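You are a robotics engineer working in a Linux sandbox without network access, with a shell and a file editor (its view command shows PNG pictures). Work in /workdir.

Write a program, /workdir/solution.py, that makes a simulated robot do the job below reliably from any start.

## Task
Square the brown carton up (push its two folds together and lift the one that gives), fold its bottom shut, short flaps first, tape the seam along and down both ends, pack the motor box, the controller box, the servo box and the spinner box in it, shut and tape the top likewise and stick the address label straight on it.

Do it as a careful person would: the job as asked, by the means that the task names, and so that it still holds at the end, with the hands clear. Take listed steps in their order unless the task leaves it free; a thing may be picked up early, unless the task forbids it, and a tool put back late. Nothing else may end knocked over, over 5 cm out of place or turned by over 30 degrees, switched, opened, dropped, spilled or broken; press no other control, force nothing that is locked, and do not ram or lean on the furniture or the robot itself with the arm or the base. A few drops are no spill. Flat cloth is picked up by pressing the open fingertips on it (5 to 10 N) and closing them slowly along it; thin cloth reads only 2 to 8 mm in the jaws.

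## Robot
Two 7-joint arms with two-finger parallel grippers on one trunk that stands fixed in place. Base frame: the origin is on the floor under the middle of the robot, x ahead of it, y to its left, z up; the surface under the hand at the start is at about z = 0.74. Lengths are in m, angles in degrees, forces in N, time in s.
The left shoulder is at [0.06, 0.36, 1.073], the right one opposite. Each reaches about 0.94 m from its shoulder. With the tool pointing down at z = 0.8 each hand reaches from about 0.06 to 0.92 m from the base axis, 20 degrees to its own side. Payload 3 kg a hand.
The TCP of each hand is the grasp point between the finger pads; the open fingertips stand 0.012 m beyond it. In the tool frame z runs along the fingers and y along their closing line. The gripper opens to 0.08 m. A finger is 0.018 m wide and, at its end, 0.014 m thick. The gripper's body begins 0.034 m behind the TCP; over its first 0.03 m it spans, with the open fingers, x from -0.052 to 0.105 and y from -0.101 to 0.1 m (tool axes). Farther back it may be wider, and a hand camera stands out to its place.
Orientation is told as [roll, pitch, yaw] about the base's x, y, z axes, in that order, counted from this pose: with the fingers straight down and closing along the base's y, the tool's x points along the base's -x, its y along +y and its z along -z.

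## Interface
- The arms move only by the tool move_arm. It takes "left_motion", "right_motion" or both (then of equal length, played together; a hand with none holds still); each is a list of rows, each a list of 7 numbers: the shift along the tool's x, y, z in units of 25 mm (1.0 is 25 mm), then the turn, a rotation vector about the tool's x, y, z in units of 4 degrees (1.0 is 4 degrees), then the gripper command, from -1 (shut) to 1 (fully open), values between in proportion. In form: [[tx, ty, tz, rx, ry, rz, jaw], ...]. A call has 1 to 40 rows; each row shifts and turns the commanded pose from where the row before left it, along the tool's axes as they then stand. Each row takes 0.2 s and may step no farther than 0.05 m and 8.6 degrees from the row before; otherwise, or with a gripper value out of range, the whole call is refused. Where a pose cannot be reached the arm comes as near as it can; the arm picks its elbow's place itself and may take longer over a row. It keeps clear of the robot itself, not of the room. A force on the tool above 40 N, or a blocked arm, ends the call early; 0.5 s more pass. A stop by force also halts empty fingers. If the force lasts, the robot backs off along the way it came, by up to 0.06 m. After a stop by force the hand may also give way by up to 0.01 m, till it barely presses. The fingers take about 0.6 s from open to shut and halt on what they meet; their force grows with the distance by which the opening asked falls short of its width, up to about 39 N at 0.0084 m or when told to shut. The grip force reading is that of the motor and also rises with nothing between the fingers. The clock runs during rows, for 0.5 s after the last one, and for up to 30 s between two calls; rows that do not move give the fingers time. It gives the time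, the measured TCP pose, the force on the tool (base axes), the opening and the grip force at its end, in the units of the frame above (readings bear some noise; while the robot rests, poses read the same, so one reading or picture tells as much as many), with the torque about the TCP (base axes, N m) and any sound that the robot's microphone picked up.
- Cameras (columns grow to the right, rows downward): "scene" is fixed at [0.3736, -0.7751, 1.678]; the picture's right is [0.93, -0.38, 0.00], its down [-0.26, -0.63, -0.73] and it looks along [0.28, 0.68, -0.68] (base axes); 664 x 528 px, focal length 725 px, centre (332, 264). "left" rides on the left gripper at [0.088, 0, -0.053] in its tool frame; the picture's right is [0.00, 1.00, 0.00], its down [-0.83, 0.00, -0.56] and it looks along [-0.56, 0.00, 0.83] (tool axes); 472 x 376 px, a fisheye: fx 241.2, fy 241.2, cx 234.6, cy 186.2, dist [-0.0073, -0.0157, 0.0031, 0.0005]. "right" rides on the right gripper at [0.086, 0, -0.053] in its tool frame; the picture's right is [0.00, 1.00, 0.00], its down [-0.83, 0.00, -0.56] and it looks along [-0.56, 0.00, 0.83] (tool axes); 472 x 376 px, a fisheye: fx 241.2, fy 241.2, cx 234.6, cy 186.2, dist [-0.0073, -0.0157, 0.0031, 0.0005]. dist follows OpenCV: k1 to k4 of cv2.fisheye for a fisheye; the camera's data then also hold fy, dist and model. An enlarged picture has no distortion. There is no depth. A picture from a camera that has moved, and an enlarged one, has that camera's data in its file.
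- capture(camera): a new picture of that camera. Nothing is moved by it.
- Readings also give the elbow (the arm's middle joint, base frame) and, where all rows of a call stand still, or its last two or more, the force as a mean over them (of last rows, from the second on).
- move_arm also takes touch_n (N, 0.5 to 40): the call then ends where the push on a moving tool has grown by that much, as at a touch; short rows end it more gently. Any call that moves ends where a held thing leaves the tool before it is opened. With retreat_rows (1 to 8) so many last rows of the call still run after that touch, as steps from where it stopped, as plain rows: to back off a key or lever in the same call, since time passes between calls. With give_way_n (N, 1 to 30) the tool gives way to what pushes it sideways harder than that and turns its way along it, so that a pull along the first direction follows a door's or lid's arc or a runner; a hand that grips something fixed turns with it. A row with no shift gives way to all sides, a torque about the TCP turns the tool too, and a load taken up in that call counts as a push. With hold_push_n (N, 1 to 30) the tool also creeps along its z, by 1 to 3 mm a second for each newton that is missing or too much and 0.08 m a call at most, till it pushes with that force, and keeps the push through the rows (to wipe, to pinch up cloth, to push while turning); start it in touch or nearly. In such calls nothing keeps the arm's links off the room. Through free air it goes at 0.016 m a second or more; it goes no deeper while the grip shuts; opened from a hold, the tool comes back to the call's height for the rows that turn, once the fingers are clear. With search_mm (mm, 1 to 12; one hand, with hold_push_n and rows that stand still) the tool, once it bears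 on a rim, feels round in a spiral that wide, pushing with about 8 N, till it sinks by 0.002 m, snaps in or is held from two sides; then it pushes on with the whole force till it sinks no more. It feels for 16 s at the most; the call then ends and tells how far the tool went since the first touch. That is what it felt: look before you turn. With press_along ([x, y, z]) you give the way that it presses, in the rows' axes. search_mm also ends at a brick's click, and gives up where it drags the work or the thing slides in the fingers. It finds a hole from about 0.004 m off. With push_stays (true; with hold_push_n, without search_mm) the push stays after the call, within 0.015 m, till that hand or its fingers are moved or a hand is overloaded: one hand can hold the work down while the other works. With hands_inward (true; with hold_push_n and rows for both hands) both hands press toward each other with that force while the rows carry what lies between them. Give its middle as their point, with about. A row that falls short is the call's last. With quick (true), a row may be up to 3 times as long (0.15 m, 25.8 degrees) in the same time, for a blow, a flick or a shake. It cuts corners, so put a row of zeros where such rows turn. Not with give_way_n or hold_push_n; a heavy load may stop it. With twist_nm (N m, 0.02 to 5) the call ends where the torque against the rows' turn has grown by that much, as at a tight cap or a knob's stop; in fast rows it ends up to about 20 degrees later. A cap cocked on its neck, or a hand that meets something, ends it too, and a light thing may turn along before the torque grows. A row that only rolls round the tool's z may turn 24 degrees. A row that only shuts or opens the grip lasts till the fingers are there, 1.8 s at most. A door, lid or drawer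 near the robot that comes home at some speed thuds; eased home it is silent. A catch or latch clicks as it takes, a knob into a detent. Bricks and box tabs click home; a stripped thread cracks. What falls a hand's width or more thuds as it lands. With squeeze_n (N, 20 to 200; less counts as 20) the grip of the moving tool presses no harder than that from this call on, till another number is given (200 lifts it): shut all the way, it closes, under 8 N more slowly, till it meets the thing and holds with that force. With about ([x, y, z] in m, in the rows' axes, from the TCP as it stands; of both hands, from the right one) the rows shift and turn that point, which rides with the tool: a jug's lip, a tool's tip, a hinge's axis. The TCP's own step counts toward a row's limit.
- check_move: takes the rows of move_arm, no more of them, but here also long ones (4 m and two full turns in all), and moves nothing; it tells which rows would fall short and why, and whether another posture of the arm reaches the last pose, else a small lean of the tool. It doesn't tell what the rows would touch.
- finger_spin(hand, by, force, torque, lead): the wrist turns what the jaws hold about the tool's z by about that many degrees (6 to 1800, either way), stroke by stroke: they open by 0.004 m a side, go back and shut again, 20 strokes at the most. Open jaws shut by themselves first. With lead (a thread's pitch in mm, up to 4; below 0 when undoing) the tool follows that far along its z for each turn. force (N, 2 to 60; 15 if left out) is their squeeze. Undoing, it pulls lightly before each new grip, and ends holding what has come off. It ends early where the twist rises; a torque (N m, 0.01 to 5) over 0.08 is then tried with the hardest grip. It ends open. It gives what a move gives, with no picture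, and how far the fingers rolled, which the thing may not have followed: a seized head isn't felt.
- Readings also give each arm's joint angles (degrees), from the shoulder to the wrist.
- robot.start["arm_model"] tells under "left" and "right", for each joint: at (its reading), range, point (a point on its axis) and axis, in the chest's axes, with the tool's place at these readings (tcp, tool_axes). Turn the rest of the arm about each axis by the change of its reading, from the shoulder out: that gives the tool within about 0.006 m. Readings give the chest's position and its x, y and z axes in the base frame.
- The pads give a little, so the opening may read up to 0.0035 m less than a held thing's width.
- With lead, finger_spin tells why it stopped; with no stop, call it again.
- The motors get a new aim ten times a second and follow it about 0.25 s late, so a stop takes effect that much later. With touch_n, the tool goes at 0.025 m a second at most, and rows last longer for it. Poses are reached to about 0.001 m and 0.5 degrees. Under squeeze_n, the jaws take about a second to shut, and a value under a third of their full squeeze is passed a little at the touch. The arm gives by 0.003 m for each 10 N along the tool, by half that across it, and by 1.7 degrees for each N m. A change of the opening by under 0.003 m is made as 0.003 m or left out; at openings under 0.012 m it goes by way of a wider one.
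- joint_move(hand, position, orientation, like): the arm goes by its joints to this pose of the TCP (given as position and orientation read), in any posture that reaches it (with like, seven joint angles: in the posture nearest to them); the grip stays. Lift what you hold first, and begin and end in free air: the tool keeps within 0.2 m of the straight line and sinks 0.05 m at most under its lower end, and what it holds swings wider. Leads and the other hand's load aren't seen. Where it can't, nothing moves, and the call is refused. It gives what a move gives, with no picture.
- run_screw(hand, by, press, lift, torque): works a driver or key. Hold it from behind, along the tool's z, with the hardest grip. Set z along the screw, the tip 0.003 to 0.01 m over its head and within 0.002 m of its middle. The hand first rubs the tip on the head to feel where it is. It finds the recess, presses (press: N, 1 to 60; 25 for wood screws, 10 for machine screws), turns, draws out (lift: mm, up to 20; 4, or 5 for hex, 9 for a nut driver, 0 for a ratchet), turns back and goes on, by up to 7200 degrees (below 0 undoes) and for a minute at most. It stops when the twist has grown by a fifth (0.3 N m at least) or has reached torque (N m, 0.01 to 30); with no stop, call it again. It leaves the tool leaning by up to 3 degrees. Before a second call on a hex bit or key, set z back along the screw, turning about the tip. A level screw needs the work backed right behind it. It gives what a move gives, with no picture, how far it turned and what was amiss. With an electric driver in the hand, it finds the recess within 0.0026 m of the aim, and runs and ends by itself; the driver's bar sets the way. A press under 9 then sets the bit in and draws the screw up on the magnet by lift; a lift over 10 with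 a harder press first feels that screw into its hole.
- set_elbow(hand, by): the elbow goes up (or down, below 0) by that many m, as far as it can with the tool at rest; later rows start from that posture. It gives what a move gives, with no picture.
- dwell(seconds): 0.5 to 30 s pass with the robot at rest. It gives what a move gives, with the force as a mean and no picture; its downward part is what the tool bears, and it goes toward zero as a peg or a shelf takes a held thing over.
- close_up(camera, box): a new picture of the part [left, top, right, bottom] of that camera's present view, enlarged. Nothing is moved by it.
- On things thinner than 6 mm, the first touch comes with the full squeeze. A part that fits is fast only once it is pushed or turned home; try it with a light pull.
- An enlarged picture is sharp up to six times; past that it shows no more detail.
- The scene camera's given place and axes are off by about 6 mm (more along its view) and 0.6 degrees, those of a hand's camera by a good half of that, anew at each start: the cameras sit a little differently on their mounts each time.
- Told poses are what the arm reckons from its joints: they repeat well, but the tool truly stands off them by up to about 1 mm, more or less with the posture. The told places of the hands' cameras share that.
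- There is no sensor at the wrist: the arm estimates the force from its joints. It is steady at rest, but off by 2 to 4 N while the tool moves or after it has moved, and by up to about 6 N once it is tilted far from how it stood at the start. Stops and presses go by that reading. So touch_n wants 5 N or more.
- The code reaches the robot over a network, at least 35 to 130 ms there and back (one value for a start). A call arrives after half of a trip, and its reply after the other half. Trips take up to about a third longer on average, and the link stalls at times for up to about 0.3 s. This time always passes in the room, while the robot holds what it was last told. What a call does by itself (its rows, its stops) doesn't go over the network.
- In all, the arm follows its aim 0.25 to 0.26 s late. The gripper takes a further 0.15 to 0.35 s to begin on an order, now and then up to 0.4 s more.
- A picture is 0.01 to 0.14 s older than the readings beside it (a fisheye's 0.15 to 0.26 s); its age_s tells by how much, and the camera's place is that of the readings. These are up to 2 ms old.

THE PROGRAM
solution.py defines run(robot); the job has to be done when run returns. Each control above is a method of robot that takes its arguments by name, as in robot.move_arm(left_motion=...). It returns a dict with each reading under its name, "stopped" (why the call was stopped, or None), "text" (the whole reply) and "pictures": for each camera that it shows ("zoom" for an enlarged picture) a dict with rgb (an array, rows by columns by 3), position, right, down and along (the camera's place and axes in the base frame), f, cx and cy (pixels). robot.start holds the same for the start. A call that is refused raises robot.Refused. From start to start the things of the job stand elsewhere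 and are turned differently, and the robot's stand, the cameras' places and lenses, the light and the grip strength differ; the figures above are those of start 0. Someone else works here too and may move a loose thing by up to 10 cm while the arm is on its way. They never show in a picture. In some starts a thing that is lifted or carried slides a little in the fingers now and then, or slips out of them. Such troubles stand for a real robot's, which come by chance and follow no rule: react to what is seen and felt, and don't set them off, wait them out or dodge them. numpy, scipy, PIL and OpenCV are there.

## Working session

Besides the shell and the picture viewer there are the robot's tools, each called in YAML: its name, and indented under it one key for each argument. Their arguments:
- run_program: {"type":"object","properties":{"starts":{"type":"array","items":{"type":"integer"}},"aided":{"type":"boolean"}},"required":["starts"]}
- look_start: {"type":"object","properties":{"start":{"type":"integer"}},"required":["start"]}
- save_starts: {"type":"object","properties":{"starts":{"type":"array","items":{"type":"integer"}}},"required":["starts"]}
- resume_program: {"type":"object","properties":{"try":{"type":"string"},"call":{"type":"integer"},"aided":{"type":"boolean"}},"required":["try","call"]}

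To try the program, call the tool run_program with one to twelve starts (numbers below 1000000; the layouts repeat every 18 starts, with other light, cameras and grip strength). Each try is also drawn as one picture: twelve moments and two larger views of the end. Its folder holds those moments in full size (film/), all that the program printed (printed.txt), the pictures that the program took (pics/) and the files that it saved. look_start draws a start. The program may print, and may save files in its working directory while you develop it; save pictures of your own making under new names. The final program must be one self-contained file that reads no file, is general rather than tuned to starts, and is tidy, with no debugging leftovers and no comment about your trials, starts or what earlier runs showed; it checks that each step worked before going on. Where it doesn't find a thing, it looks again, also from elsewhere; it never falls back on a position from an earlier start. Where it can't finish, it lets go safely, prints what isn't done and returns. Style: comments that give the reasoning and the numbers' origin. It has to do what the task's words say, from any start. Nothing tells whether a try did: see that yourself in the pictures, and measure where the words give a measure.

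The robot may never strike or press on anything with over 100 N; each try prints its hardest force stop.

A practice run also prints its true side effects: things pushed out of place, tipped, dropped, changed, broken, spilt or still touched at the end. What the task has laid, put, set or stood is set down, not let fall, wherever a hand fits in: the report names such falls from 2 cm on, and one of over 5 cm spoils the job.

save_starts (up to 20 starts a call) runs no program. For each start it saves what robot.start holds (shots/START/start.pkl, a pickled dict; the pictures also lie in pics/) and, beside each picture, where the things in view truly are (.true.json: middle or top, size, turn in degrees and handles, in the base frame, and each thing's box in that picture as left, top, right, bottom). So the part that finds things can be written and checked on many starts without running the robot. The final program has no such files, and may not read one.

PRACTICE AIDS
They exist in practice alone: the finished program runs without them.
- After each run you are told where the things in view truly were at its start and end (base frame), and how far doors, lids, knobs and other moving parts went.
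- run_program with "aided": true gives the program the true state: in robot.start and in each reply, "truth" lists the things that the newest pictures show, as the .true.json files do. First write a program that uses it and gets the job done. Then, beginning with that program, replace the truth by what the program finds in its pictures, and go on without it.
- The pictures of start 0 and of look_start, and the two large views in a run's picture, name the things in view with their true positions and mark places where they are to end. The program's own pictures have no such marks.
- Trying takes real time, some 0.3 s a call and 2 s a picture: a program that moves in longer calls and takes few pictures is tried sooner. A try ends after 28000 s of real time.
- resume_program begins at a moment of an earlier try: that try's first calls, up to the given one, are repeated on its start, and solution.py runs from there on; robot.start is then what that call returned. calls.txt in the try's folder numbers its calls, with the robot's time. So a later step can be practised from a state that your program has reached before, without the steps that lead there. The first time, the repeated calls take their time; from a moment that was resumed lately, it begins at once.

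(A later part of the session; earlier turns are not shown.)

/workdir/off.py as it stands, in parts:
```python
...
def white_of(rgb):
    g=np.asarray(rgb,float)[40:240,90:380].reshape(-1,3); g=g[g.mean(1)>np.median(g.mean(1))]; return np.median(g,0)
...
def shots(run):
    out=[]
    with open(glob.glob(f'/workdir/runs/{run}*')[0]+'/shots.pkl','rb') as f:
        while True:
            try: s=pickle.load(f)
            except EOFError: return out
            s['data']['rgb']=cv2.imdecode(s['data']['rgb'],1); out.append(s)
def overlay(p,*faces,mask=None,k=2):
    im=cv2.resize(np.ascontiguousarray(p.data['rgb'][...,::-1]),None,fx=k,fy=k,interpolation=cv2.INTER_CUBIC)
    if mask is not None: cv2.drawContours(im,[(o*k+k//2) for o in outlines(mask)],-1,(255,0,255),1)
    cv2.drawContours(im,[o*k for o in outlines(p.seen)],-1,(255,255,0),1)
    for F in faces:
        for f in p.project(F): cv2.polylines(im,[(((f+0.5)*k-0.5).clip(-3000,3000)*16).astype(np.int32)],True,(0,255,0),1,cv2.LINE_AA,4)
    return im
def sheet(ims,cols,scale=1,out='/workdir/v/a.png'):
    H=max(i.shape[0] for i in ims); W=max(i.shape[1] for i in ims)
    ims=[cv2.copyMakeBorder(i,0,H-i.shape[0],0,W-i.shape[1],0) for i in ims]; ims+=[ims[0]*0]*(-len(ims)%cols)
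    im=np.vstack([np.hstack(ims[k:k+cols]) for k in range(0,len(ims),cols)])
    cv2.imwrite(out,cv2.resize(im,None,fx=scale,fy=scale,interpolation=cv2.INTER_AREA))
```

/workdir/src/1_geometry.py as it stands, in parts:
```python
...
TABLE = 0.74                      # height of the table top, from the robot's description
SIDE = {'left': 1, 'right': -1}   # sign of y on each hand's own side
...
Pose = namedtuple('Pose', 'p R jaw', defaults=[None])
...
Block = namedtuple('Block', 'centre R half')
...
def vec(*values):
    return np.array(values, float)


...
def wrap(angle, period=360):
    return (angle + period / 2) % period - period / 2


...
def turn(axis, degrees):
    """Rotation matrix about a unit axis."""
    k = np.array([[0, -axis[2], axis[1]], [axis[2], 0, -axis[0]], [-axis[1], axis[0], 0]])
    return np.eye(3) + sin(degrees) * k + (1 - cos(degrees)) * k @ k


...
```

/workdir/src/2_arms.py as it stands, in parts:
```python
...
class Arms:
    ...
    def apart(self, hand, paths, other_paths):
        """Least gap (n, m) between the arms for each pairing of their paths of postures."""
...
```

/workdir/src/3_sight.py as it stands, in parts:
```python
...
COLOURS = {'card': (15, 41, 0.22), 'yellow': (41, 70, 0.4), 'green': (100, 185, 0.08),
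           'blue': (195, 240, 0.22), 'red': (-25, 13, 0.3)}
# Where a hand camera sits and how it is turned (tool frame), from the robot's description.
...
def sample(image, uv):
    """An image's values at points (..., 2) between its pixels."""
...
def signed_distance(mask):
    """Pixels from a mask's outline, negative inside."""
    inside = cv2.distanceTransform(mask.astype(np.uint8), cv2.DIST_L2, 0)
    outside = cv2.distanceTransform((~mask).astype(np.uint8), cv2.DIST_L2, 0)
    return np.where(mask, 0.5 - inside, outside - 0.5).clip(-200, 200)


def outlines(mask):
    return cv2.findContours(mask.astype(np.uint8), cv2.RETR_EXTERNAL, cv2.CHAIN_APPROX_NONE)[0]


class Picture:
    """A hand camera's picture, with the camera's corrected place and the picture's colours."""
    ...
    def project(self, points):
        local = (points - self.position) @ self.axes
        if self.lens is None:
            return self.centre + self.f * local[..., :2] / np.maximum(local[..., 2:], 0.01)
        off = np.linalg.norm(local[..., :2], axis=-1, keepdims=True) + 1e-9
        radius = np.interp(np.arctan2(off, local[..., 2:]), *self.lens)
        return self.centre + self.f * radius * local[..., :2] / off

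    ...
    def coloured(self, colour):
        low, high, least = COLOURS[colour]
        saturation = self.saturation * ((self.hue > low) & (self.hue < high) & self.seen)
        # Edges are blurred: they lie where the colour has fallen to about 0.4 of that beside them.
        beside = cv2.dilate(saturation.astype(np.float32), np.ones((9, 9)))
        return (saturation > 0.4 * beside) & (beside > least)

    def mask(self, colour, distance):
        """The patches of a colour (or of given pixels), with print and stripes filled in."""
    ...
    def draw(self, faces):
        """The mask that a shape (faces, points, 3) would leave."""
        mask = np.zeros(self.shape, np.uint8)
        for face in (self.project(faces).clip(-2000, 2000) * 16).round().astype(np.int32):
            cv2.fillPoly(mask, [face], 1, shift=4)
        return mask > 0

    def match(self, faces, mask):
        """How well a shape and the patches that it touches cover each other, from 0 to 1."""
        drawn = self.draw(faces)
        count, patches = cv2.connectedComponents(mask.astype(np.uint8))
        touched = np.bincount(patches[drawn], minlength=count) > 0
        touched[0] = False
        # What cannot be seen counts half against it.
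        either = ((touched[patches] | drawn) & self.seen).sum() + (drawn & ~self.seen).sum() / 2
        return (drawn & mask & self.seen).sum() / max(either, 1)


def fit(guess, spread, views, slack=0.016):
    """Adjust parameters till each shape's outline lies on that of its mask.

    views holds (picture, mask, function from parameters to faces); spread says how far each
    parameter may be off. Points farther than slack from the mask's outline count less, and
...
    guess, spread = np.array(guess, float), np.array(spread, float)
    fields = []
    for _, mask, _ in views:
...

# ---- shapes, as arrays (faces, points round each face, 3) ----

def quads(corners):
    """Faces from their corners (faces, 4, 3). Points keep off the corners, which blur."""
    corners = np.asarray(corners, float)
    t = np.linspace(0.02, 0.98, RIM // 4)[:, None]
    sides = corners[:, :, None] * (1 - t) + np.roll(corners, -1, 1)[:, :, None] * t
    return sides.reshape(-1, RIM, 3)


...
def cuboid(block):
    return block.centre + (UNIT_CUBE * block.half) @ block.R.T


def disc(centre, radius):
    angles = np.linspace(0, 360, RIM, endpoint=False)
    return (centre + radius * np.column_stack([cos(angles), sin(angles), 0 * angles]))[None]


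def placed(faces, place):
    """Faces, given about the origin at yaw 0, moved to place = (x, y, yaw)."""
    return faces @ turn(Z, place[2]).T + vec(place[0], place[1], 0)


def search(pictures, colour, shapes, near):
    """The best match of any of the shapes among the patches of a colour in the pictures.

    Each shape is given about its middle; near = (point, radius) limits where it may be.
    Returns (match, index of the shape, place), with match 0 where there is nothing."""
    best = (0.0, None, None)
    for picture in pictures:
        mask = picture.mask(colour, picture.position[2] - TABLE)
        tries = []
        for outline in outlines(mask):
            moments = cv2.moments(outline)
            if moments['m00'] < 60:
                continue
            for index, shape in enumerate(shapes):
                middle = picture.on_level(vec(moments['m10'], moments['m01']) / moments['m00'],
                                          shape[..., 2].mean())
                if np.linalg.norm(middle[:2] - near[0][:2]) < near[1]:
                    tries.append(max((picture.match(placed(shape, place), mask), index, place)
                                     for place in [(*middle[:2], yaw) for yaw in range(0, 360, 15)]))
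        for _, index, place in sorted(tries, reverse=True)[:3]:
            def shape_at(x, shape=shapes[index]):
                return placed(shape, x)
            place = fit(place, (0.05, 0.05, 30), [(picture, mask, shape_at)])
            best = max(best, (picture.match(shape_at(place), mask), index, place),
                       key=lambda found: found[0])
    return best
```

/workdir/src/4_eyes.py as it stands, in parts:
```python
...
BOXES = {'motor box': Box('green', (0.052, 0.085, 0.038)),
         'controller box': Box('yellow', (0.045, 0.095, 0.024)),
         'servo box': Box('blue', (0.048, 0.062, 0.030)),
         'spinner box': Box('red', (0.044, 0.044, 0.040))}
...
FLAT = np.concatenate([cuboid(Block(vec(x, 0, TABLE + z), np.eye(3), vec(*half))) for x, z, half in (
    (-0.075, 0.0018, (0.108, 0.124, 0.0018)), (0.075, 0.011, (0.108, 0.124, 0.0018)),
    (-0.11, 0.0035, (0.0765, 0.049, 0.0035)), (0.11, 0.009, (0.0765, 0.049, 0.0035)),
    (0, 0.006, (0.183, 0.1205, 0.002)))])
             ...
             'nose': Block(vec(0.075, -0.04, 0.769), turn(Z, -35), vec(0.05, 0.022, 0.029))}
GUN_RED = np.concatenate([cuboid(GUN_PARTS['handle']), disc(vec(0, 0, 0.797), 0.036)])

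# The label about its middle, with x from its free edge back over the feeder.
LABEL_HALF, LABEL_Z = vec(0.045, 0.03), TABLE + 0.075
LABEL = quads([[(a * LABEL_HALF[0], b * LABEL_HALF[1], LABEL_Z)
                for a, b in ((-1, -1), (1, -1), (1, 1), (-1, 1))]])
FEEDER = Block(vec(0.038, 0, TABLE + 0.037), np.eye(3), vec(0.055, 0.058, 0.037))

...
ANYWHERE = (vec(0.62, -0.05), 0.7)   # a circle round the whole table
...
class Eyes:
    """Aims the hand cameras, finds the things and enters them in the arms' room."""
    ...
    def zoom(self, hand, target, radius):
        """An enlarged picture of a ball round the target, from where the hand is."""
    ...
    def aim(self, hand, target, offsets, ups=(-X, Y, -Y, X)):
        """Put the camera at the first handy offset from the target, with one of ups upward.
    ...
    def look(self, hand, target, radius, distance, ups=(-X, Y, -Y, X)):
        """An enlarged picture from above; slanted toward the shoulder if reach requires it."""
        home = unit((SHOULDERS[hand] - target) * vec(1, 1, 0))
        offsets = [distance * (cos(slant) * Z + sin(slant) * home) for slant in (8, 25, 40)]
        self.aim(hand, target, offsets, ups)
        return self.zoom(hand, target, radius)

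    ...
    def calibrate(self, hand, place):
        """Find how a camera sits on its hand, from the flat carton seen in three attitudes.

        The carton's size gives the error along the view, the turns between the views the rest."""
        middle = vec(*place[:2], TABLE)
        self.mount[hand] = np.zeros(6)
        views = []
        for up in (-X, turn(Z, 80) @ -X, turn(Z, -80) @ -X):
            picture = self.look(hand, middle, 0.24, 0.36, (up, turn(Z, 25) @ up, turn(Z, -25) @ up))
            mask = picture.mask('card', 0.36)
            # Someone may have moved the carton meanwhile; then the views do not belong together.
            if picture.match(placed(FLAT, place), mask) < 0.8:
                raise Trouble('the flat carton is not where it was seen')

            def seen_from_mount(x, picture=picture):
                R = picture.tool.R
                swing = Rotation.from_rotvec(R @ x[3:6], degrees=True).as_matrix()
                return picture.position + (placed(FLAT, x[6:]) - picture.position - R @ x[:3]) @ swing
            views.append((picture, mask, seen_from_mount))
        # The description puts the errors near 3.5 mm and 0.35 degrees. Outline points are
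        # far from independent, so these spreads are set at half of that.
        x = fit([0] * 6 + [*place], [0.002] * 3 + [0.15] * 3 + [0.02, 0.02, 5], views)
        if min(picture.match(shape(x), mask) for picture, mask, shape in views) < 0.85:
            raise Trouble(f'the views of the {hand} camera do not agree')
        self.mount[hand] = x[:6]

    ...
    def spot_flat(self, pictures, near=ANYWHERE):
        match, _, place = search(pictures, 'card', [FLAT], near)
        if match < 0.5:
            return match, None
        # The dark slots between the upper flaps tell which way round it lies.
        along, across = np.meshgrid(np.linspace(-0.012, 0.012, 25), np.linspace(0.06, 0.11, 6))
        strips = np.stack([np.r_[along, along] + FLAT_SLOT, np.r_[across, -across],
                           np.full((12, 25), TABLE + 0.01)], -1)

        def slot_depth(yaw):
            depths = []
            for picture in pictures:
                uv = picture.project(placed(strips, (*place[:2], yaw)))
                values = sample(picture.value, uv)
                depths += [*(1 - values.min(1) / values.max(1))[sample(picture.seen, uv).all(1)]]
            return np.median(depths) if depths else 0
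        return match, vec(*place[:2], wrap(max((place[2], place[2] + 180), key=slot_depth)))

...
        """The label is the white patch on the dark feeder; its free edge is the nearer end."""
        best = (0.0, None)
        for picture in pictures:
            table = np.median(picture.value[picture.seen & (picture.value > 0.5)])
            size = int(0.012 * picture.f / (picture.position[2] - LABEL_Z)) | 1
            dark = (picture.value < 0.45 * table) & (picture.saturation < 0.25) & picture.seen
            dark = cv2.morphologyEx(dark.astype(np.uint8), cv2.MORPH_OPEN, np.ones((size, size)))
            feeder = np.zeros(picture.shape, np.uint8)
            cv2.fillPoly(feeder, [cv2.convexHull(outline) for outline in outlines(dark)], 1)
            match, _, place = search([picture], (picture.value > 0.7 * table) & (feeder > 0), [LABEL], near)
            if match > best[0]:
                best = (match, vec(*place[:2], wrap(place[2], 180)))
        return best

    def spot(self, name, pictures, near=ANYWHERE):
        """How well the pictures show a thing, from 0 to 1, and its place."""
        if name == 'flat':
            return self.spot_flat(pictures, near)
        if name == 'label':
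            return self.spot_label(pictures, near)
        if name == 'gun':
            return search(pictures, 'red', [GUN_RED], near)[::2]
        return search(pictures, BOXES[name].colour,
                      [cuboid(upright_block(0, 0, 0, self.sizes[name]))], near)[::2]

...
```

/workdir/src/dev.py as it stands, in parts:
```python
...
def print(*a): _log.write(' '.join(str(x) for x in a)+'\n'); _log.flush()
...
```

```bash
cd /workdir
for r in 052_start1 052_start5 052_start6 052_start14; do grep -v '^  \[' runs/$r/log.txt | awk '/mount/{m=1} m||/wall|flat|gun|label|TROU/' | cut -c1-90 | sed 's/\[.*\] err/err/' | tr '\n' ';'; echo; done; grep -h -A12 'label feeder' runs/052_start1/pics/*true.json | head -0; python3 - <<'E'
from off import *
for s in shots('052_start5'):
    if 'label feeder' in s['truth']: print(s['truth']['label feeder']); break
ims=[]
for r in('052_start1/','052_start5','052_start6','052_start14'):
    S=shots(r.rstrip('/')) if r!='052_start1/' else None
E
```

```text
wall 0.542 leaf 0.9205000000000001 -0.057999999999999774 [0.918, -0.047, 0.873];spot flat 0.98 err -6.1,4.8,0.3;spot gun 0.89 err -4.6,3.2,2.4;spot label 0.58 err 4.0,6.0,-7.6;mount right [-2.7358 -3.3561  0.3684  0.0859 -0.1442  0.0339];spot flat 0.96 err -1.7,1.5,-1.5;spot gun 0.64 err 0.4,1.7,-177.4;mount left [-1.2488  0.8426  0.2507 -0.1092 -0.0515 -0.0281];spot flat 0.96 err -0.3,3.6,-0.7;spot motor box 0.99 err -0.5,0.8,-0.4;spot controller box 0.97 err 0.1,1.2,0.2;spot servo box 0.99 err -0.6,0.4,0.2;spot spinner box 0.98 err -0.2,1.1,0.5;spot label 0.35 err 29.5,28.6,-41.4;
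wall 0.554 leaf 0.9685000000000001 -0.0819999999999998 None;spot flat 0.97 err 0.3,-3.6,0.3;spot gun 0.87 err -2.4,1.9,1.8;spot label 0.24 err -525.0,-482.6,88.8;mount right [ 1.5045  1.8712 -2.809   0.0166  0.03   -0.0032];spot flat 0.98 err -1.9,-3.2,-0.9;spot gun 0.62 err -1.2,-0.4,179.6;mount left [-1.3587 -5.1216  2.6577  0.2767 -0.024   0.0877];spot flat 0.99 err -0.2,0.9,-0.0;spot motor box 0.98 err 0.4,1.1,0.6;spot controller box 0.97 err 0.6,0.9,-0.1;spot servo box 0.98 err 0.3,0.4,0.3;spot spinner box 0.96 err 1.2,-0.2,0.3;spot label 0.27 err 17.0,19.1,-43.3;
wall 0.548 leaf 0.9965000000000002 -0.04199999999999976 None;spot flat 0.96 [   0.641   -0.09  -151.235] ;spot gun 0.87 err -2.6,3.3,2.0;spot label 0.15 err -552.4,-422.4,80.4;mount right [ 1.0144 -0.3979 -2.6543  0.0755 -0.0235  0.026 ];spot flat 0.97 [   0.638   -0.091 -151.203] ;spot gun 0.62 err -1.7,0.5,-175.6;mount left [ 0.1527 -4.7884 -1.365   0.1281 -0.0651  0.0549];spot flat 0.99 [   0.641   -0.087 -151.554] ;spot motor box 0.98 err 1.3,1.7,-0.6;spot controller box 0.98 err 1.5,1.6,-0.3;spot servo box 0.98 err 1.5,0.3,0.1;spot spinner box 0.98 err 2.0,1.6,-0.1;spot label 0.18 err 43.4,1.5,-26.2;
wall 0.6380000000000001 leaf 0.9245000000000001 0.05800000000000036 [0.907, 0.061, 0.873];spot flat 0.86 err -5.1,-3.3,-0.3;spot gun 0.83 err 0.9,-2.9,0.4;spot label 0.57 err 3.9,-17.8,23.9;mount right [ 5.0627  2.7936 -6.4684 -0.1539  0.0552 -0.046 ];spot flat 0.92 err -0.1,-3.3,-0.5;spot gun 0.91 err 1.7,-0.4,0.2;mount left [ 0.1643  2.3857 -4.1469 -0.0461 -0.045  -0.0305];spot flat 0.95 err -2.9,-0.1,-0.0;spot motor box 0.99 err -2.5,0.5,0.1;spot controller box 0.98 err -1.2,-0.3,0.4;spot servo box 0.99 err -1.7,0.6,0.6;spot spinner box 0.97 err -1.7,-0.5,-0.4;spot label 0.01 err 33.7,35.4,58.1;
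{'name': 'label feeder', 'centre': [0.903, 0.241, 0.777], 'size': [0.12, 0.118, 0.075], 'yaw': -90.0, 'tilt': 0, 'foot_top_z': [0.74, 0.815]}grep: runs/052_start1/pics/*true.json: No such file or directory
```

```bash
cd /workdir; sed -i "s#glob.glob(f'/workdir/runs/{run}\*')\[0\]#sorted(glob.glob(f'/workdir/runs/{run}*'))[0]#" off.py; cat >> off.py <<'E'
class FA:
    def __init__(s): s.room={}
def fake_eyes():
    e=Eyes.__new__(Eyes); e.arms=FA(); e.places={}; e.sizes={n:b.size for n,b in BOXES.items()}; return e
def run_pics(run,mounts=True):
    "shots of a run as Pictures (with the mounts that its log reports)"
    d=sorted(glob.glob(f'/workdir/runs/{run}*'))[0]; mount={h:np.zeros(6) for h in SIDE}
    for l in open(d+'/log.txt'):
        if l.startswith('mount') and mounts: mount[l.split()[1]]=np.array(l[l.index('[')+1:l.index(']')].split(),float)*[1e-3,1e-3,1e-3,1,1,1]
    white={h:white_of(cv2.imread(glob.glob(f'/workdir/runs/*_start{d.split("start")[-1]}/pics/000_{h}.png')[0])[...,::-1]) for h in SIDE}
    S=shots(run)
    for s in S:
        if s['hand'] in SIDE: s['pic']=Picture(s['data'],Pose(*s['pose']),mount[s['hand']],white[s['hand']])
    return S
TRUE={'flat':'brown carton','gun':'red tape gun','label':'address label'}
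def true_place(T,n):
    t=T.get(TRUE.get(n,n))
    if not t: return None
    y=t['yaw']+(90 if n=='label' else 0); c=vec(*t['centre'])+turn(Z,y)@{'flat':vec(0.075,0,0),'gun':vec(0.035,0.007,0)}.get(n,vec(0,0,0))
    return vec(c[0],c[1],y)
E
cat > t7.py <<'E'
from off import *
ims=[]
for r in('052_start1','052_start14'):
    S=run_pics(r); T={}
    for s in S: T.update(s['truth'])
    for s in S:
        p=s['pic']
        if s['tag']=='flat' and s['hand']=='right': ims.append(overlay(p,placed(FLAT,true_place(T,'flat')),mask=p.mask('card',0.36)))
        if s['tag']=='gun': ims.append(overlay(p,placed(GUN_RED,true_place(T,'gun')),mask=p.mask('red',0.3)))
        if s['tag']=='label': ims.append(overlay(p,placed(LABEL,true_place(T,'label')),placed(cuboid(FEEDER),true_place(T,'label')))); u,v=p.project(placed(vec(0.07,0,0.815),true_place(T,'label'))).astype(int); print(p.value[v,u],p.saturation[v,u],p.hue[v,u],np.percentile(p.value,[5,25,50,75,95]))
sheet(ims,3,0.55)
E
python3 t7.py
```

```text
0.38129714996506126 0.1255780405918348 219.57271623989664 [0.3911 0.4768 0.9011 1.0009 1.3483]
0.3464505045290216 0.12226268463402118 218.73015153357267 [0.3185 0.3935 0.7762 0.8554 1.1712]
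```

View /workdir/v/a.png

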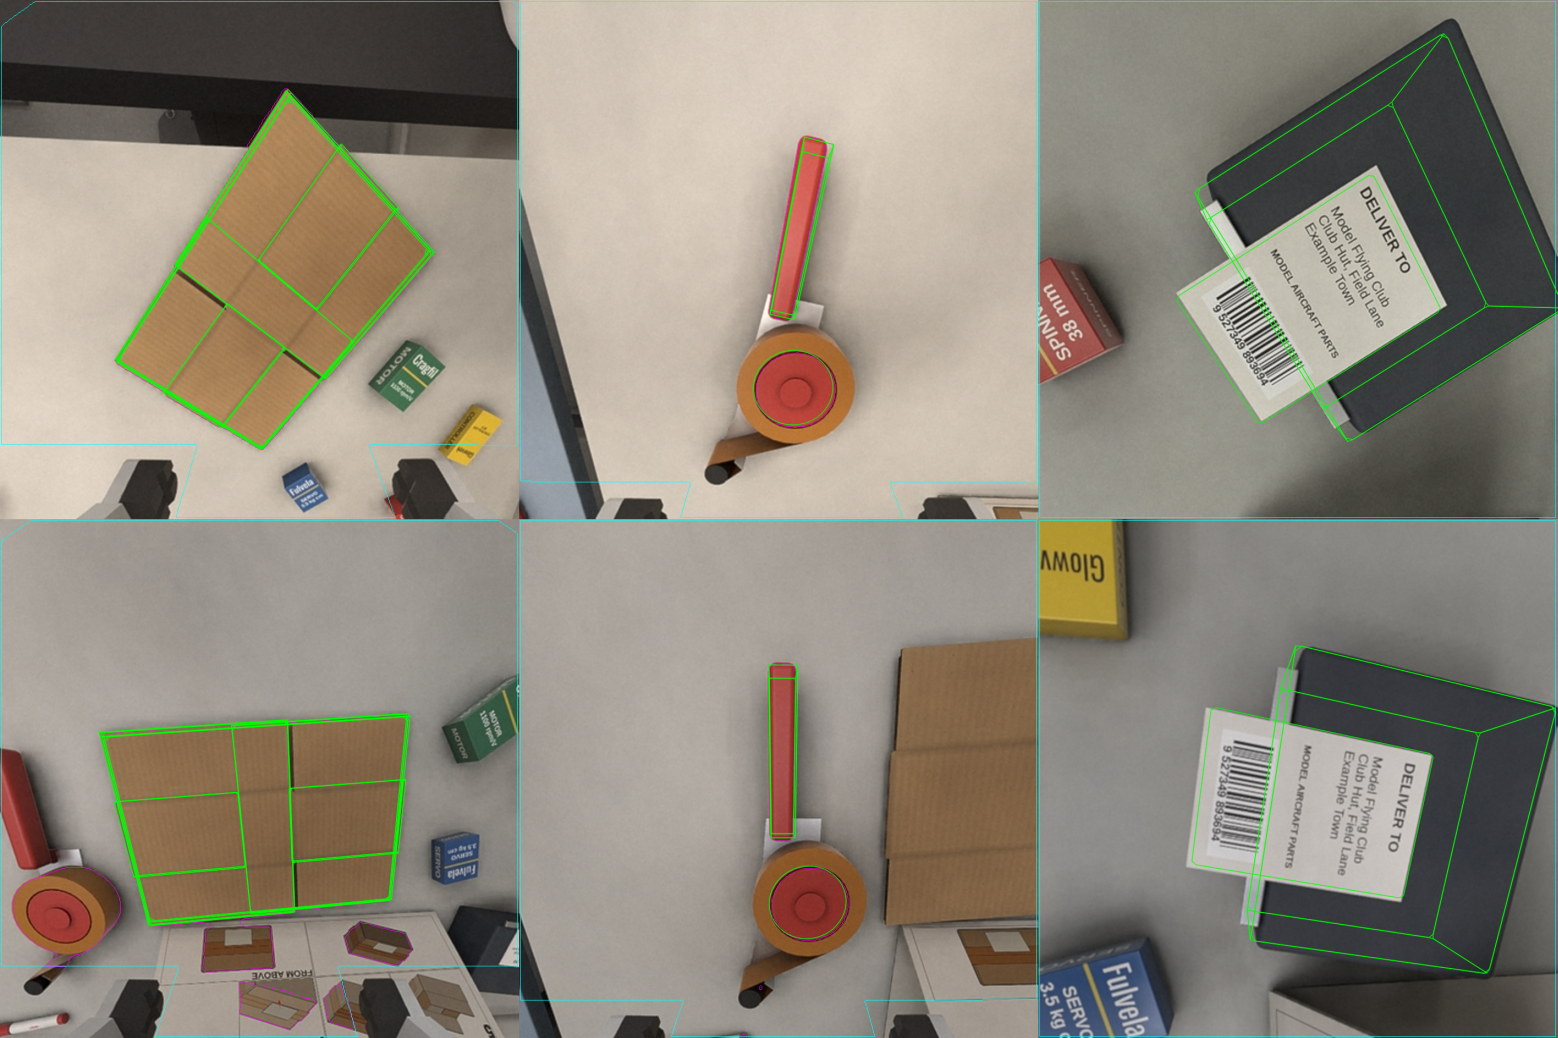

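```bash
cd /workdir; python3 - <<'E'
s=open('src/3_sight.py').read()
a=s.index("                    tries.append(max("); b=s.index("        for _, index, place in sorted(tries")
s=s[:a]+"""                    place = max(((*middle[:2], yaw) for yaw in range(0, 360, 10)),
                                key=lambda place: picture.cover(placed(shape, place), mask))
                    tries.append((picture.match(placed(shape, place), mask), index, place))
"""+s[b:]
s=s.replace('''    def match(self, faces, mask):''','''    def cover(self, faces, mask):
        """The share of a shape that lies on a mask."""
        drawn = self.draw(faces)
        return np.count_nonzero(drawn & mask) / max(np.count_nonzero(drawn), 1)

    def match(self, faces, mask):''')
s=s.replace("""'blue': (195, 240, 0.22), 'red': (-25, 13, 0.3)}""","""'blue': (195, 240, 0.22), 'red': (-25, 13, 0.3), 'slate': (190, 250, 0.07)}""")
open('src/3_sight.py','w').write(s)
s=open('src/4_eyes.py').read()
s=s.replace("""        return match, vec(*place[:2], wrap(max((place[2], place[2] + 180), key=slot_depth)))
""","""        place = (*place[:2], wrap(max((place[2], place[2] + 180), key=slot_depth)))
        views = [(picture, picture.mask('card', 0.36), lambda x: placed(FLAT, x)) for picture in pictures]
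        return match, fit(place, (0.02, 0.02, 5), views, 0.008)
""")
a=s.index("    def spot_label"); b=s.index("    def spot(self")
s=s[:a]+'''    def spot_label(self, pictures, near=ANYWHERE):
        """Find the dark feeder; the label is the white patch that overhangs one of its sides."""
        best = (0.0, None)
        body = cuboid(FEEDER._replace(centre=FEEDER.centre * Z))
        for picture in pictures:
            # Darker and paler than the blue box, whose hue it shares.
            slate = picture.coloured('slate') & (picture.saturation < 0.2) & (picture.value < 0.62)
            size = int(0.008 * picture.f / (picture.position[2] - LABEL_Z)) | 1
            slate = cv2.morphologyEx(slate.astype(np.uint8), cv2.MORPH_OPEN, np.ones((size, size)))
            hulls = np.zeros(picture.shape, np.uint8)
            for outline in outlines(slate):
                cv2.fillConvexPoly(hulls, cv2.convexHull(outline), 1)
            match, _, place = search([picture], hulls > 0, [body], near)
            if match > best[0]:
                ways = [vec(*place[:2] - FEEDER.centre[0] * turn(Z, yaw)[:2, 0], wrap(yaw))
                        for yaw in place[2] + np.arange(4) * 90]
                white = [picture.cover(placed(LABEL, way), (hulls > slate) & (picture.value > 0.62))
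                         for way in ways]
                if max(white) > 0.3:
                    best = (match, ways[np.argmax(white)])
        return best

'''+s[b:]
s=s.replace("FEEDER = Block(vec(0.038, 0, TABLE + 0.037), np.eye(3), vec(0.055, 0.058, 0.037))","FEEDER = Block(vec(0.038, 0, TABLE + 0.037), np.eye(3), vec(0.059, 0.059, 0.037))")
s=s.replace("disc(vec(0, 0, 0.797), 0.036)","disc(vec(0, 0, 0.797), 0.038)")
open('src/4_eyes.py','w').write(s)
E
cat > t8.py <<'E'
from off import *
e=fake_eyes()
for r in('052_start1','052_start5','052_start6','052_start14'):
    S=run_pics(r); T={}
    for s in S: T.update(s['truth'])
    line=r[4:]
    for n,ps in [(n,[s['pic'] for s in S if s['tag']=='sweep']) for n in('gun','label')]+[(s['tag'],[s['pic']]) for s in S if s['tag'] in('flat','gun','label')]:
        m,x=e.spot(n,ps); t=true_place(T,n); line+=f' | {n} {m:.2f}'
        if x is not None and t is not None: line+=f" {(x[0]-t[0])*1000:.1f},{(x[1]-t[1])*1000:.1f},{wrap(x[2]-t[2]):.1f}"
    print(line)
    S0=run_pics(r,False)
    for h in('left','right'):
      for sp,reps in(((0.002,0.15),1),((0.004,0.35),1),((0.004,0.35),3),((0.02,2),3)):
        cal=[s['pic'] for s in S0 if s['tag']=='cal' and s['hand']==h]; place=e.spot('flat',cal[:1])[1]; views=[]
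        for picture in cal:
            def f(x,picture=picture):
                R=picture.tool.R; sw=Rotation.from_rotvec(R@x[3:6],degrees=True).as_matrix()
                return picture.position+(placed(FLAT,x[6:])-picture.position-R@x[:3])@sw
            views.append((picture,picture.mask('card',0.36),f))
        x=np.r_[np.zeros(6),place]
        x=fit(x,[sp[0]]*3+[sp[1]]*3+[.02,.02,5],views,0.016 if reps==1 else 0.005)
        line=f'   {h} {sp} {reps} {(x[:3]*1000).round(1)} {x[3:6].round(2)}'
        for s in S0:
            if s['hand']==h and s['tag'] in(*BOXES,'gun','label'):
                p=s['pic']; p=Picture(p.data,p.tool,x[:6],np.ones(3)); p.__dict__.update({k:getattr(s['pic'],k) for k in('value','hue','saturation')})
                m,y=e.spot(s['tag'],[p]); t=true_place(T,s['tag'])
                if y is not None: line+=f" {(y[0]-t[0])*1000:.1f},{(y[1]-t[1])*1000:.1f}"
        print(line)
E
python3 t8.py
```

```text
start1 | gun 0.88 -1.3,-1.2,2.1 | label 0.80 8.7,4.8,-3.5 | flat 0.97 0.5,-0.7,0.3 | gun 0.90 1.5,0.2,1.4 | flat 0.97 1.0,0.7,-0.1 | label 0.91 10.6,7.8,0.3
   left (0.002, 0.15) 1 [-1.3  0.8  0.3] [-0.11 -0.05 -0.03] -0.5,0.8 0.1,1.2 -0.6,0.4 -0.2,1.1 10.6,7.8
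   left (0.004, 0.35) 1 [-1.3  0.1  0.4] [-0.21 -0.05 -0.02] -0.6,0.5 0.1,0.9 -0.6,0.0 -0.2,0.8 10.3,7.9
   left (0.004, 0.35) 3 [-1.3  0.1  0. ] [-0.21 -0.04 -0.02] -0.5,0.5 0.2,0.9 -0.6,0.0 -0.1,0.8 10.4,7.9
   left (0.02, 2) 3 [-1.5 -0.5 -0.1] [-0.54 -0.01  0.68] -0.4,0.1 0.3,0.6 -0.4,-0.3 -0.0,0.4 10.4,7.8
   right (0.002, 0.15) 1 [-2.8 -3.4  0.4] [ 0.09 -0.14  0.03] 1.5,0.2
   right (0.004, 0.35) 1 [-2.3 -3.7  0.7] [ 0.06 -0.22  0.04] 1.4,0.0
   right (0.004, 0.35) 3 [-2.2 -3.9  0.5] [ 0.01 -0.22  0.03] 1.3,-0.1
   right (0.02, 2) 3 [-1.3 -4.7  0.9] [-0.22 -0.34  0.39] 0.9,-1.1
start5 | gun 0.84 -3.5,0.9,1.4 | label 0.89 13.8,-0.2,1.8 | flat 0.98 -0.7,-0.3,-0.5 | gun 0.89 0.2,-1.8,0.1 | flat 0.99 -0.2,0.9,-0.0 | label 0.90 12.7,0.5,0.1
   left (0.002, 0.15) 1 [-1.4 -5.1  2.7] [ 0.28 -0.03  0.09] 0.4,1.1 0.6,0.9 0.3,0.4 1.2,-0.2 12.7,0.5
   left (0.004, 0.35) 1 [-1.4 -4.3  3. ] [ 0.4  -0.04  0.08] 0.4,1.5 0.6,1.2 0.2,0.8 1.3,-0.6 12.4,0.5
   left (0.004, 0.35) 3 [-1.5 -4.3  3.1] [ 0.4  -0.02  0.08] 0.4,1.5 0.6,1.2 0.2,0.8 1.3,-0.5 12.4,0.5
   left (0.02, 2) 3 [-2.  -3.7  3.4] [ 0.84  0.03 -0.87] 0.5,1.7 0.8,1.5 0.4,1.0 1.4,-0.7 12.2,0.8
   right (0.002, 0.15) 1 [ 1.5  1.9 -2.8] [ 0.02  0.03 -0.  ] 0.2,-1.8
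   right (0.004, 0.35) 1 [ 1.7  3.1 -3.4] [0.18 0.03 0.02] 0.2,-1.5
   right (0.004, 0.35) 3 [ 1.6  3.2 -3.4] [0.19 0.04 0.03] 0.2,-1.5
   right (0.02, 2) 3 [ 2.1  4.7 -3.7] [ 0.49 -0.01 -0.25] -0.0,-0.8
start6 | gun 0.84 -2.4,-0.0,1.6 | label 0.78 10.8,-6.0,2.9 | flat 0.97 | gun 0.49 -0.2,2.0,8.5 | flat 0.99 | label 0.92 15.5,-4.4,-0.1
   left (0.002, 0.15) 1 [ 0.1 -4.8 -1.4] [ 0.13 -0.07  0.06] 1.3,1.7 1.5,1.6 1.5,0.3 2.0,1.6 15.5,-4.4
   left (0.004, 0.35) 1 [ 0.6 -5.5 -1.1] [ 0.03 -0.13  0.04] 1.1,1.3 1.3,1.2 1.1,0.5 1.8,1.2 15.2,-4.2
   left (0.004, 0.35) 3 [ 0.6 -5.5 -1.1] [ 0.03 -0.13  0.04] 1.1,1.3 1.3,1.2 1.1,0.5 1.8,1.2 15.2,-4.2
   left (0.02, 2) 3 [ 1.1 -6.4 -1. ] [-0.13 -0.2   0.16] 0.8,0.8 1.1,0.8 0.7,0.7 1.5,0.7 14.9,-4.1
   right (0.002, 0.15) 1 [ 1.  -0.4 -2.6] [ 0.07 -0.02  0.03] -0.2,2.1
   right (0.004, 0.35) 1 [ 1.4  0.3 -2.7] [ 0.15 -0.07  0.06] -0.0,2.1
   right (0.004, 0.35) 3 [ 1.6  0.3 -2.9] [ 0.15 -0.09  0.05] -0.2,2.2
   right (0.02, 2) 3 [ 2.  1. -3.] [ 0.24 -0.14  0.12] -0.7,2.7
start14 | gun 0.85 1.2,-0.1,0.6 | label 0.81 5.8,-3.6,1.3 | flat 0.92 0.6,-0.4,0.1 | gun 0.90 1.7,-0.4,0.2 | flat 0.95 -2.9,-0.1,-0.0 | label 0.92 10.6,-3.2,0.0
   left (0.002, 0.15) 1 [ 0.2  2.4 -4.1] [-0.05 -0.04 -0.03] -2.5,0.5 -1.2,-0.3 -1.7,0.6 -1.7,-0.5 10.6,-3.2
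   left (0.004, 0.35) 1 [ 0.4  2.8 -4.5] [ 0.02 -0.07 -0.06] -2.5,0.8 -1.2,-0.1 -1.8,0.8 -1.7,-0.2 10.9,-3.1
   left (0.004, 0.35) 3 [ 0.4  2.8 -4.5] [ 0.02 -0.07 -0.06] -2.5,0.8 -1.2,-0.1 -1.8,0.8 -1.7,-0.2 10.9,-3.1
   left (0.02, 2) 3 [ 0.8  3.3 -4.5] [ 0.41 -0.11 -0.94] -2.7,1.2 -1.4,0.2 -2.2,1.1 -1.9,0.1 11.1,-2.8
   right (0.002, 0.15) 1 [ 5.1  2.8 -6.5] [-0.15  0.06 -0.05] 1.7,-0.4
   right (0.004, 0.35) 1 [ 6.2  2.5 -7. ] [-0.2  -0.07 -0.04] 1.6,-0.4
   right (0.004, 0.35) 3 [ 5.7  2.4 -6.4] [-0.21 -0.02 -0.04] 1.6,-0.5
   right (0.02, 2) 3 [ 6.9  2.5 -6.1] [-0.41 -0.19  0.52] 1.4,-1.0
```

```bash
cd /workdir; sed -i "s/FEEDER = Block(vec(0.038, 0, TABLE + 0.037), np.eye(3), vec(0.059, 0.059, 0.037))/FEEDER = Block(vec(0.0445, 0, TABLE + 0.037), np.eye(3), vec(0.0535, 0.059, 0.037))/" src/4_eyes.py; cat > t7.py <<'E'
from off import *
ims=[]; e=fake_eyes()
for r in('052_start5','052_start6','052_start14'):
    S=run_pics(r); T={}
    for s in S: T.update(s['truth'])
    for s in S:
        p=s['pic']
        if s['tag']=='gun': m,x=e.spot('gun',[p]); ims.append(overlay(p,placed(GUN_RED,x),mask=p.mask('red',0.3),k=3)[150:1300,400:1000])
        if s['tag']=='label': print(e.spot('label',[p])[1]-true_place(T,'label'))
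sheet(ims,3,0.7)
E
python3 t7.py
```

```text
[ 0.0049 -0.0063  0.2967]
[ 0.0015  0.0006 -0.1885]
[ 0.0051  0.0037 -0.119 ]
```

View /workdir/v/a.png

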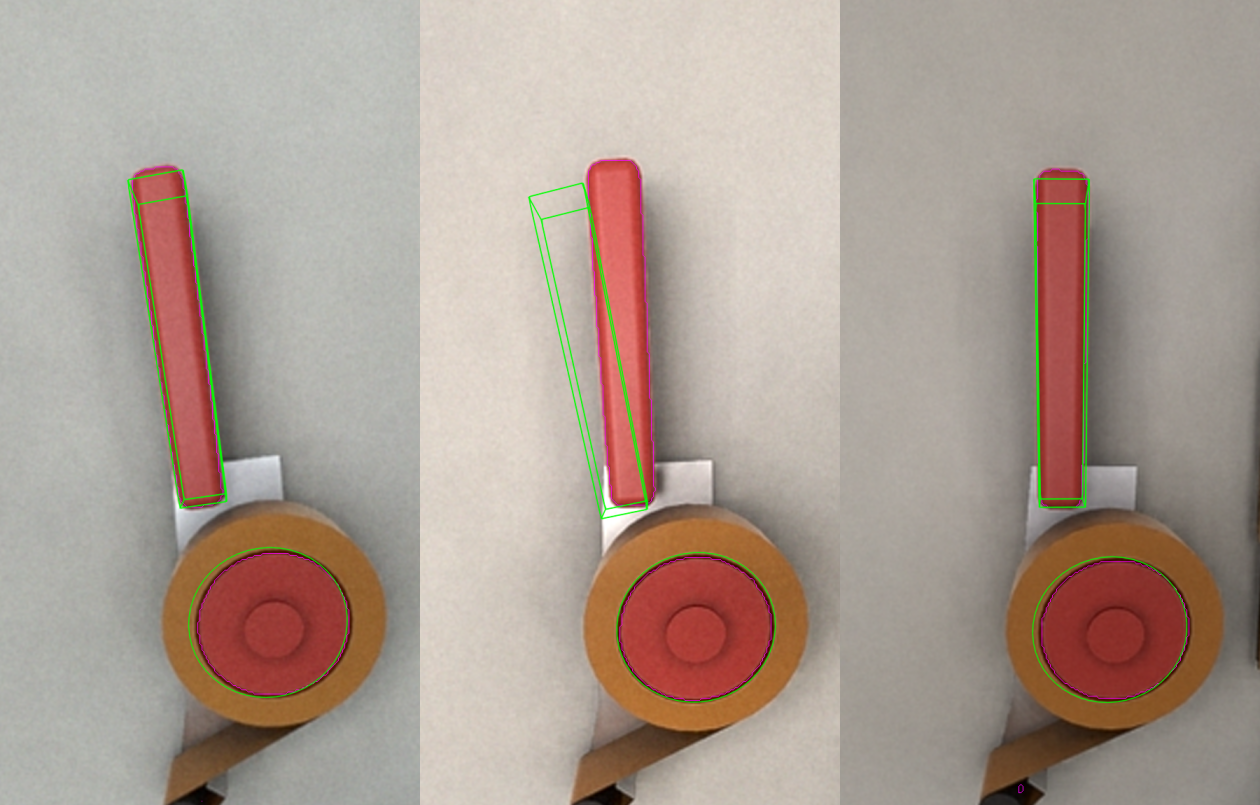

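```bash
cd /workdir; python3 - <<'E'
s=open('src/3_sight.py').read()
a=s.index("def fit("); b=s.index("# ---- shapes")
s=s[:a]+'''def outline_at(mask):
    """A function that gives, at pixels uv, the distance from a mask's outline and its slope."""
    field = cv2.GaussianBlur(signed_distance(mask), (0, 0), 0.7)
    down, across = np.gradient(cv2.GaussianBlur(field, (0, 0), 1.5))
    return lambda uv: (sample(field, uv), np.stack([sample(across, uv), sample(down, uv)], -1))


def fit(guess, spread, views, slack=0.016):
    """Adjust parameters till each shape's outline lies on that of its mask.

    views holds (picture, mask, function from parameters to faces); spread says how far each
    parameter may be off. Points farther than slack from the mask's outline count less, and
    slack shrinks to 2 mm, so that hidden or merged parts end up with no say."""
    guess, spread = np.array(guess, float), np.array(spread, float)
    found = [outline_at(mask) for _, mask, _ in views]
    x = guess.copy()
    for scale in np.maximum(slack * 0.75 ** np.arange(14), 0.002):
        rows, misses = [np.eye(len(x))], [(x - guess) / spread]
        for (picture, _, shape), observed in zip(views, found):
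            faces = shape(x)
            uv = picture.project(faces)
            depth, outward = outline_at(picture.draw(faces))(uv)
            miss, slope = observed(uv)
            # Points count that are on the shape's outline, in view, and face as the mask's edge.
            seen = sample(cv2.erode(picture.seen.astype(np.uint8), np.ones((5, 5))), uv) > 0.99
            use = (depth > -1.5) & seen & ((outward * slope).sum(-1) > 0.2)
            if not use.any():
                continue
            metres = np.linalg.norm(faces[use] - picture.position, axis=1) / picture.f
            miss = miss[use] * metres
            moved = np.array([picture.project(shape(x + d)[use]) - uv[use]
                              for d in np.diag(spread) / 1000]) * 1000
            # A mask may be a little too fat or thin all round; that must not shift the fit.
            if scale < 0.004:
                miss -= np.clip(np.median(miss), -0.001, 0.001)
            weight = 1 / (1 + (miss / scale) ** 2) / (2 * scale)
            rows.append((moved * slope[use]).sum(-1).T * (metres * weight)[:, None])
            misses.append(miss * weight)
        x -= spread * np.linalg.lstsq(np.vstack(rows), np.concatenate(misses), rcond=None)[0]
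    return x


'''+s[b:]
s=s.replace("for yaw in range(0, 360, 10))","for yaw in range(0, 360, 8))")
open('src/3_sight.py','w').write(s)
s=open('src/4_eyes.py').read()
a=s.index("            match, _, place = search([picture], hulls"); b=s.index("    def spot(self")
s=s[:a]+'''            match, _, place = search([picture], hulls > 0, [body], near)
            if match > best[0]:
                white = picture.mask((hulls > slate) & (picture.value > 0.62), 0.25)
                way = max((vec(*place[:2] - FEEDER.centre[0] * turn(Z, yaw)[:2, 0], wrap(yaw))
                           for yaw in place[2] + np.arange(4) * 90),
                          key=lambda way: picture.cover(placed(LABEL_BACK, way), white))
                if picture.cover(placed(LABEL_BACK, way), white) > 0.5:
                    views = [(picture, white, lambda x: placed(LABEL_BACK, x))]
                    best = (match, fit(way, (0.004, 0.004, 2), views, 0.008))
        return best

'''+s[b:]
a=s.index("LABEL = quads("); b=s.index("FEEDER = ")
s=s[:a]+'''# Only the part that lies on the dark feeder stands out; the rest overhangs the grey table.
LABEL_BACK = quads([[(x, y, LABEL_Z) for x, y in ((-0.009, -0.03), (0.045, -0.03), (0.045, 0.03),
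                                                  (-0.009, 0.03))]])
'''+s[b:]
s=s.replace("LABEL_HALF, LABEL_Z = vec(0.045, 0.03), TABLE + 0.075","LABEL_LENGTH, LABEL_Z = 0.09, TABLE + 0.075")
s=s.replace("""            picture = self.look(hand, middle, 0.24, 0.36, (up, turn(Z, 25) @ up, turn(Z, -25) @ up))
""","""            # Standing off toward the picture's top keeps the hand upright and the views apart.
            self.aim(hand, middle, [0.34 * Z + aside * up for aside in (0.1, 0.0, -0.1)],
                     (up, turn(Z, 25) @ up, turn(Z, -25) @ up))
            picture = self.zoom(hand, middle, 0.24)
""").replace("""        # The description puts the errors near 3.5 mm and 0.35 degrees. Outline points are
        # far from independent, so these spreads are set at half of that.
        x = fit([0] * 6 + [*place], [0.002] * 3 + [0.15] * 3 + [0.02, 0.02, 5], views)""","""        # The robot's description puts the errors near 4 mm and 0.35 degrees.
        x = fit([0] * 6 + [*place], [0.004] * 3 + [0.35] * 3 + [0.02, 0.02, 5], views)""")
open('src/4_eyes.py','w').write(s)
E
cat > t7.py <<'E'
from off import *
e=fake_eyes(); views=[]; rv=[]
for r in('052_start1','052_start5','052_start6','052_start14'):
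    S=run_pics(r); T={}
    for s in S: T.update(s['truth'])
    for s in S:
        p=s['pic']
        if s['tag']=='gun':
            t=true_place(T,'gun'); print('gun',e.spot('gun',[p])[1]-t)
            views.append((p,p.mask('red',0.3),lambda x,t=t:placed(np.concatenate([cuboid(Block(vec((x[0]+x[1])/2,x[2],0.769),np.eye(3),vec((x[1]-x[0])/2,x[3],0.015))),disc(vec(x[4],x[5],0.797),x[6])]),t)))
            rv.append((p,p.mask(p.value<0.25,3),lambda x,t=t:placed(disc(vec(x[0],x[1],0.795),x[2]),t)))
        if s['tag']=='label': print('label',e.spot('label',[p])[1]-true_place(T,'label'))
    print('wide label',e.spot('label',[s['pic'] for s in S if s['tag']=='sweep'])[1]-true_place(T,'label'))
x0=[-.186,-.059,-.023,.011,0,0,.037]
print(fit(x0,[.005]*7,views,0.005))
for v,w in zip(views,rv): print(fit(x0,[.005]*7,[v],0.005),fit([0.106,-0.058,0.012],[.005]*3,[w],0.005))
E
python3 t7.py
```

```text
gun [  0.0012  -0.0004 361.201 ]
label [0.0012 0.0019 0.2267]
wide label [ 0.0032  0.0012 -1.191 ]
gun [ 0.0002 -0.0018  0.107 ]
label [0.0015 0.0001 0.5981]
wide label [ 0.0046 -0.0001  1.8225]
gun [-0.0004 -0.0011  0.4566]
label [ 0.0019  0.0006 -0.1482]
wide label [ 0.0011 -0.0005  0.8558]
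gun [ 0.0013 -0.0009 -0.0061]
label [-0.0009 -0.0006 -0.3006]
wide label [-0.0011 -0.0017  0.1506]
[-0.1868 -0.0593 -0.0251  0.0098  0.0012  0.0018  0.036 ]
[-0.1865 -0.0578 -0.026   0.0106  0.0017  0.0025  0.0361] [ 0.1057 -0.0557  0.0104]
[-0.1876 -0.0596 -0.0252  0.0098  0.0008  0.0008  0.0361] [ 0.1022 -0.0544  0.0112]
[-0.188  -0.06   -0.0251  0.0098  0.0004  0.0017  0.036 ] [ 0.1044 -0.0566  0.0114]
[-0.1866 -0.058  -0.0241  0.0102  0.0016  0.002   0.0362] [ 0.1024 -0.0535  0.0115]
```

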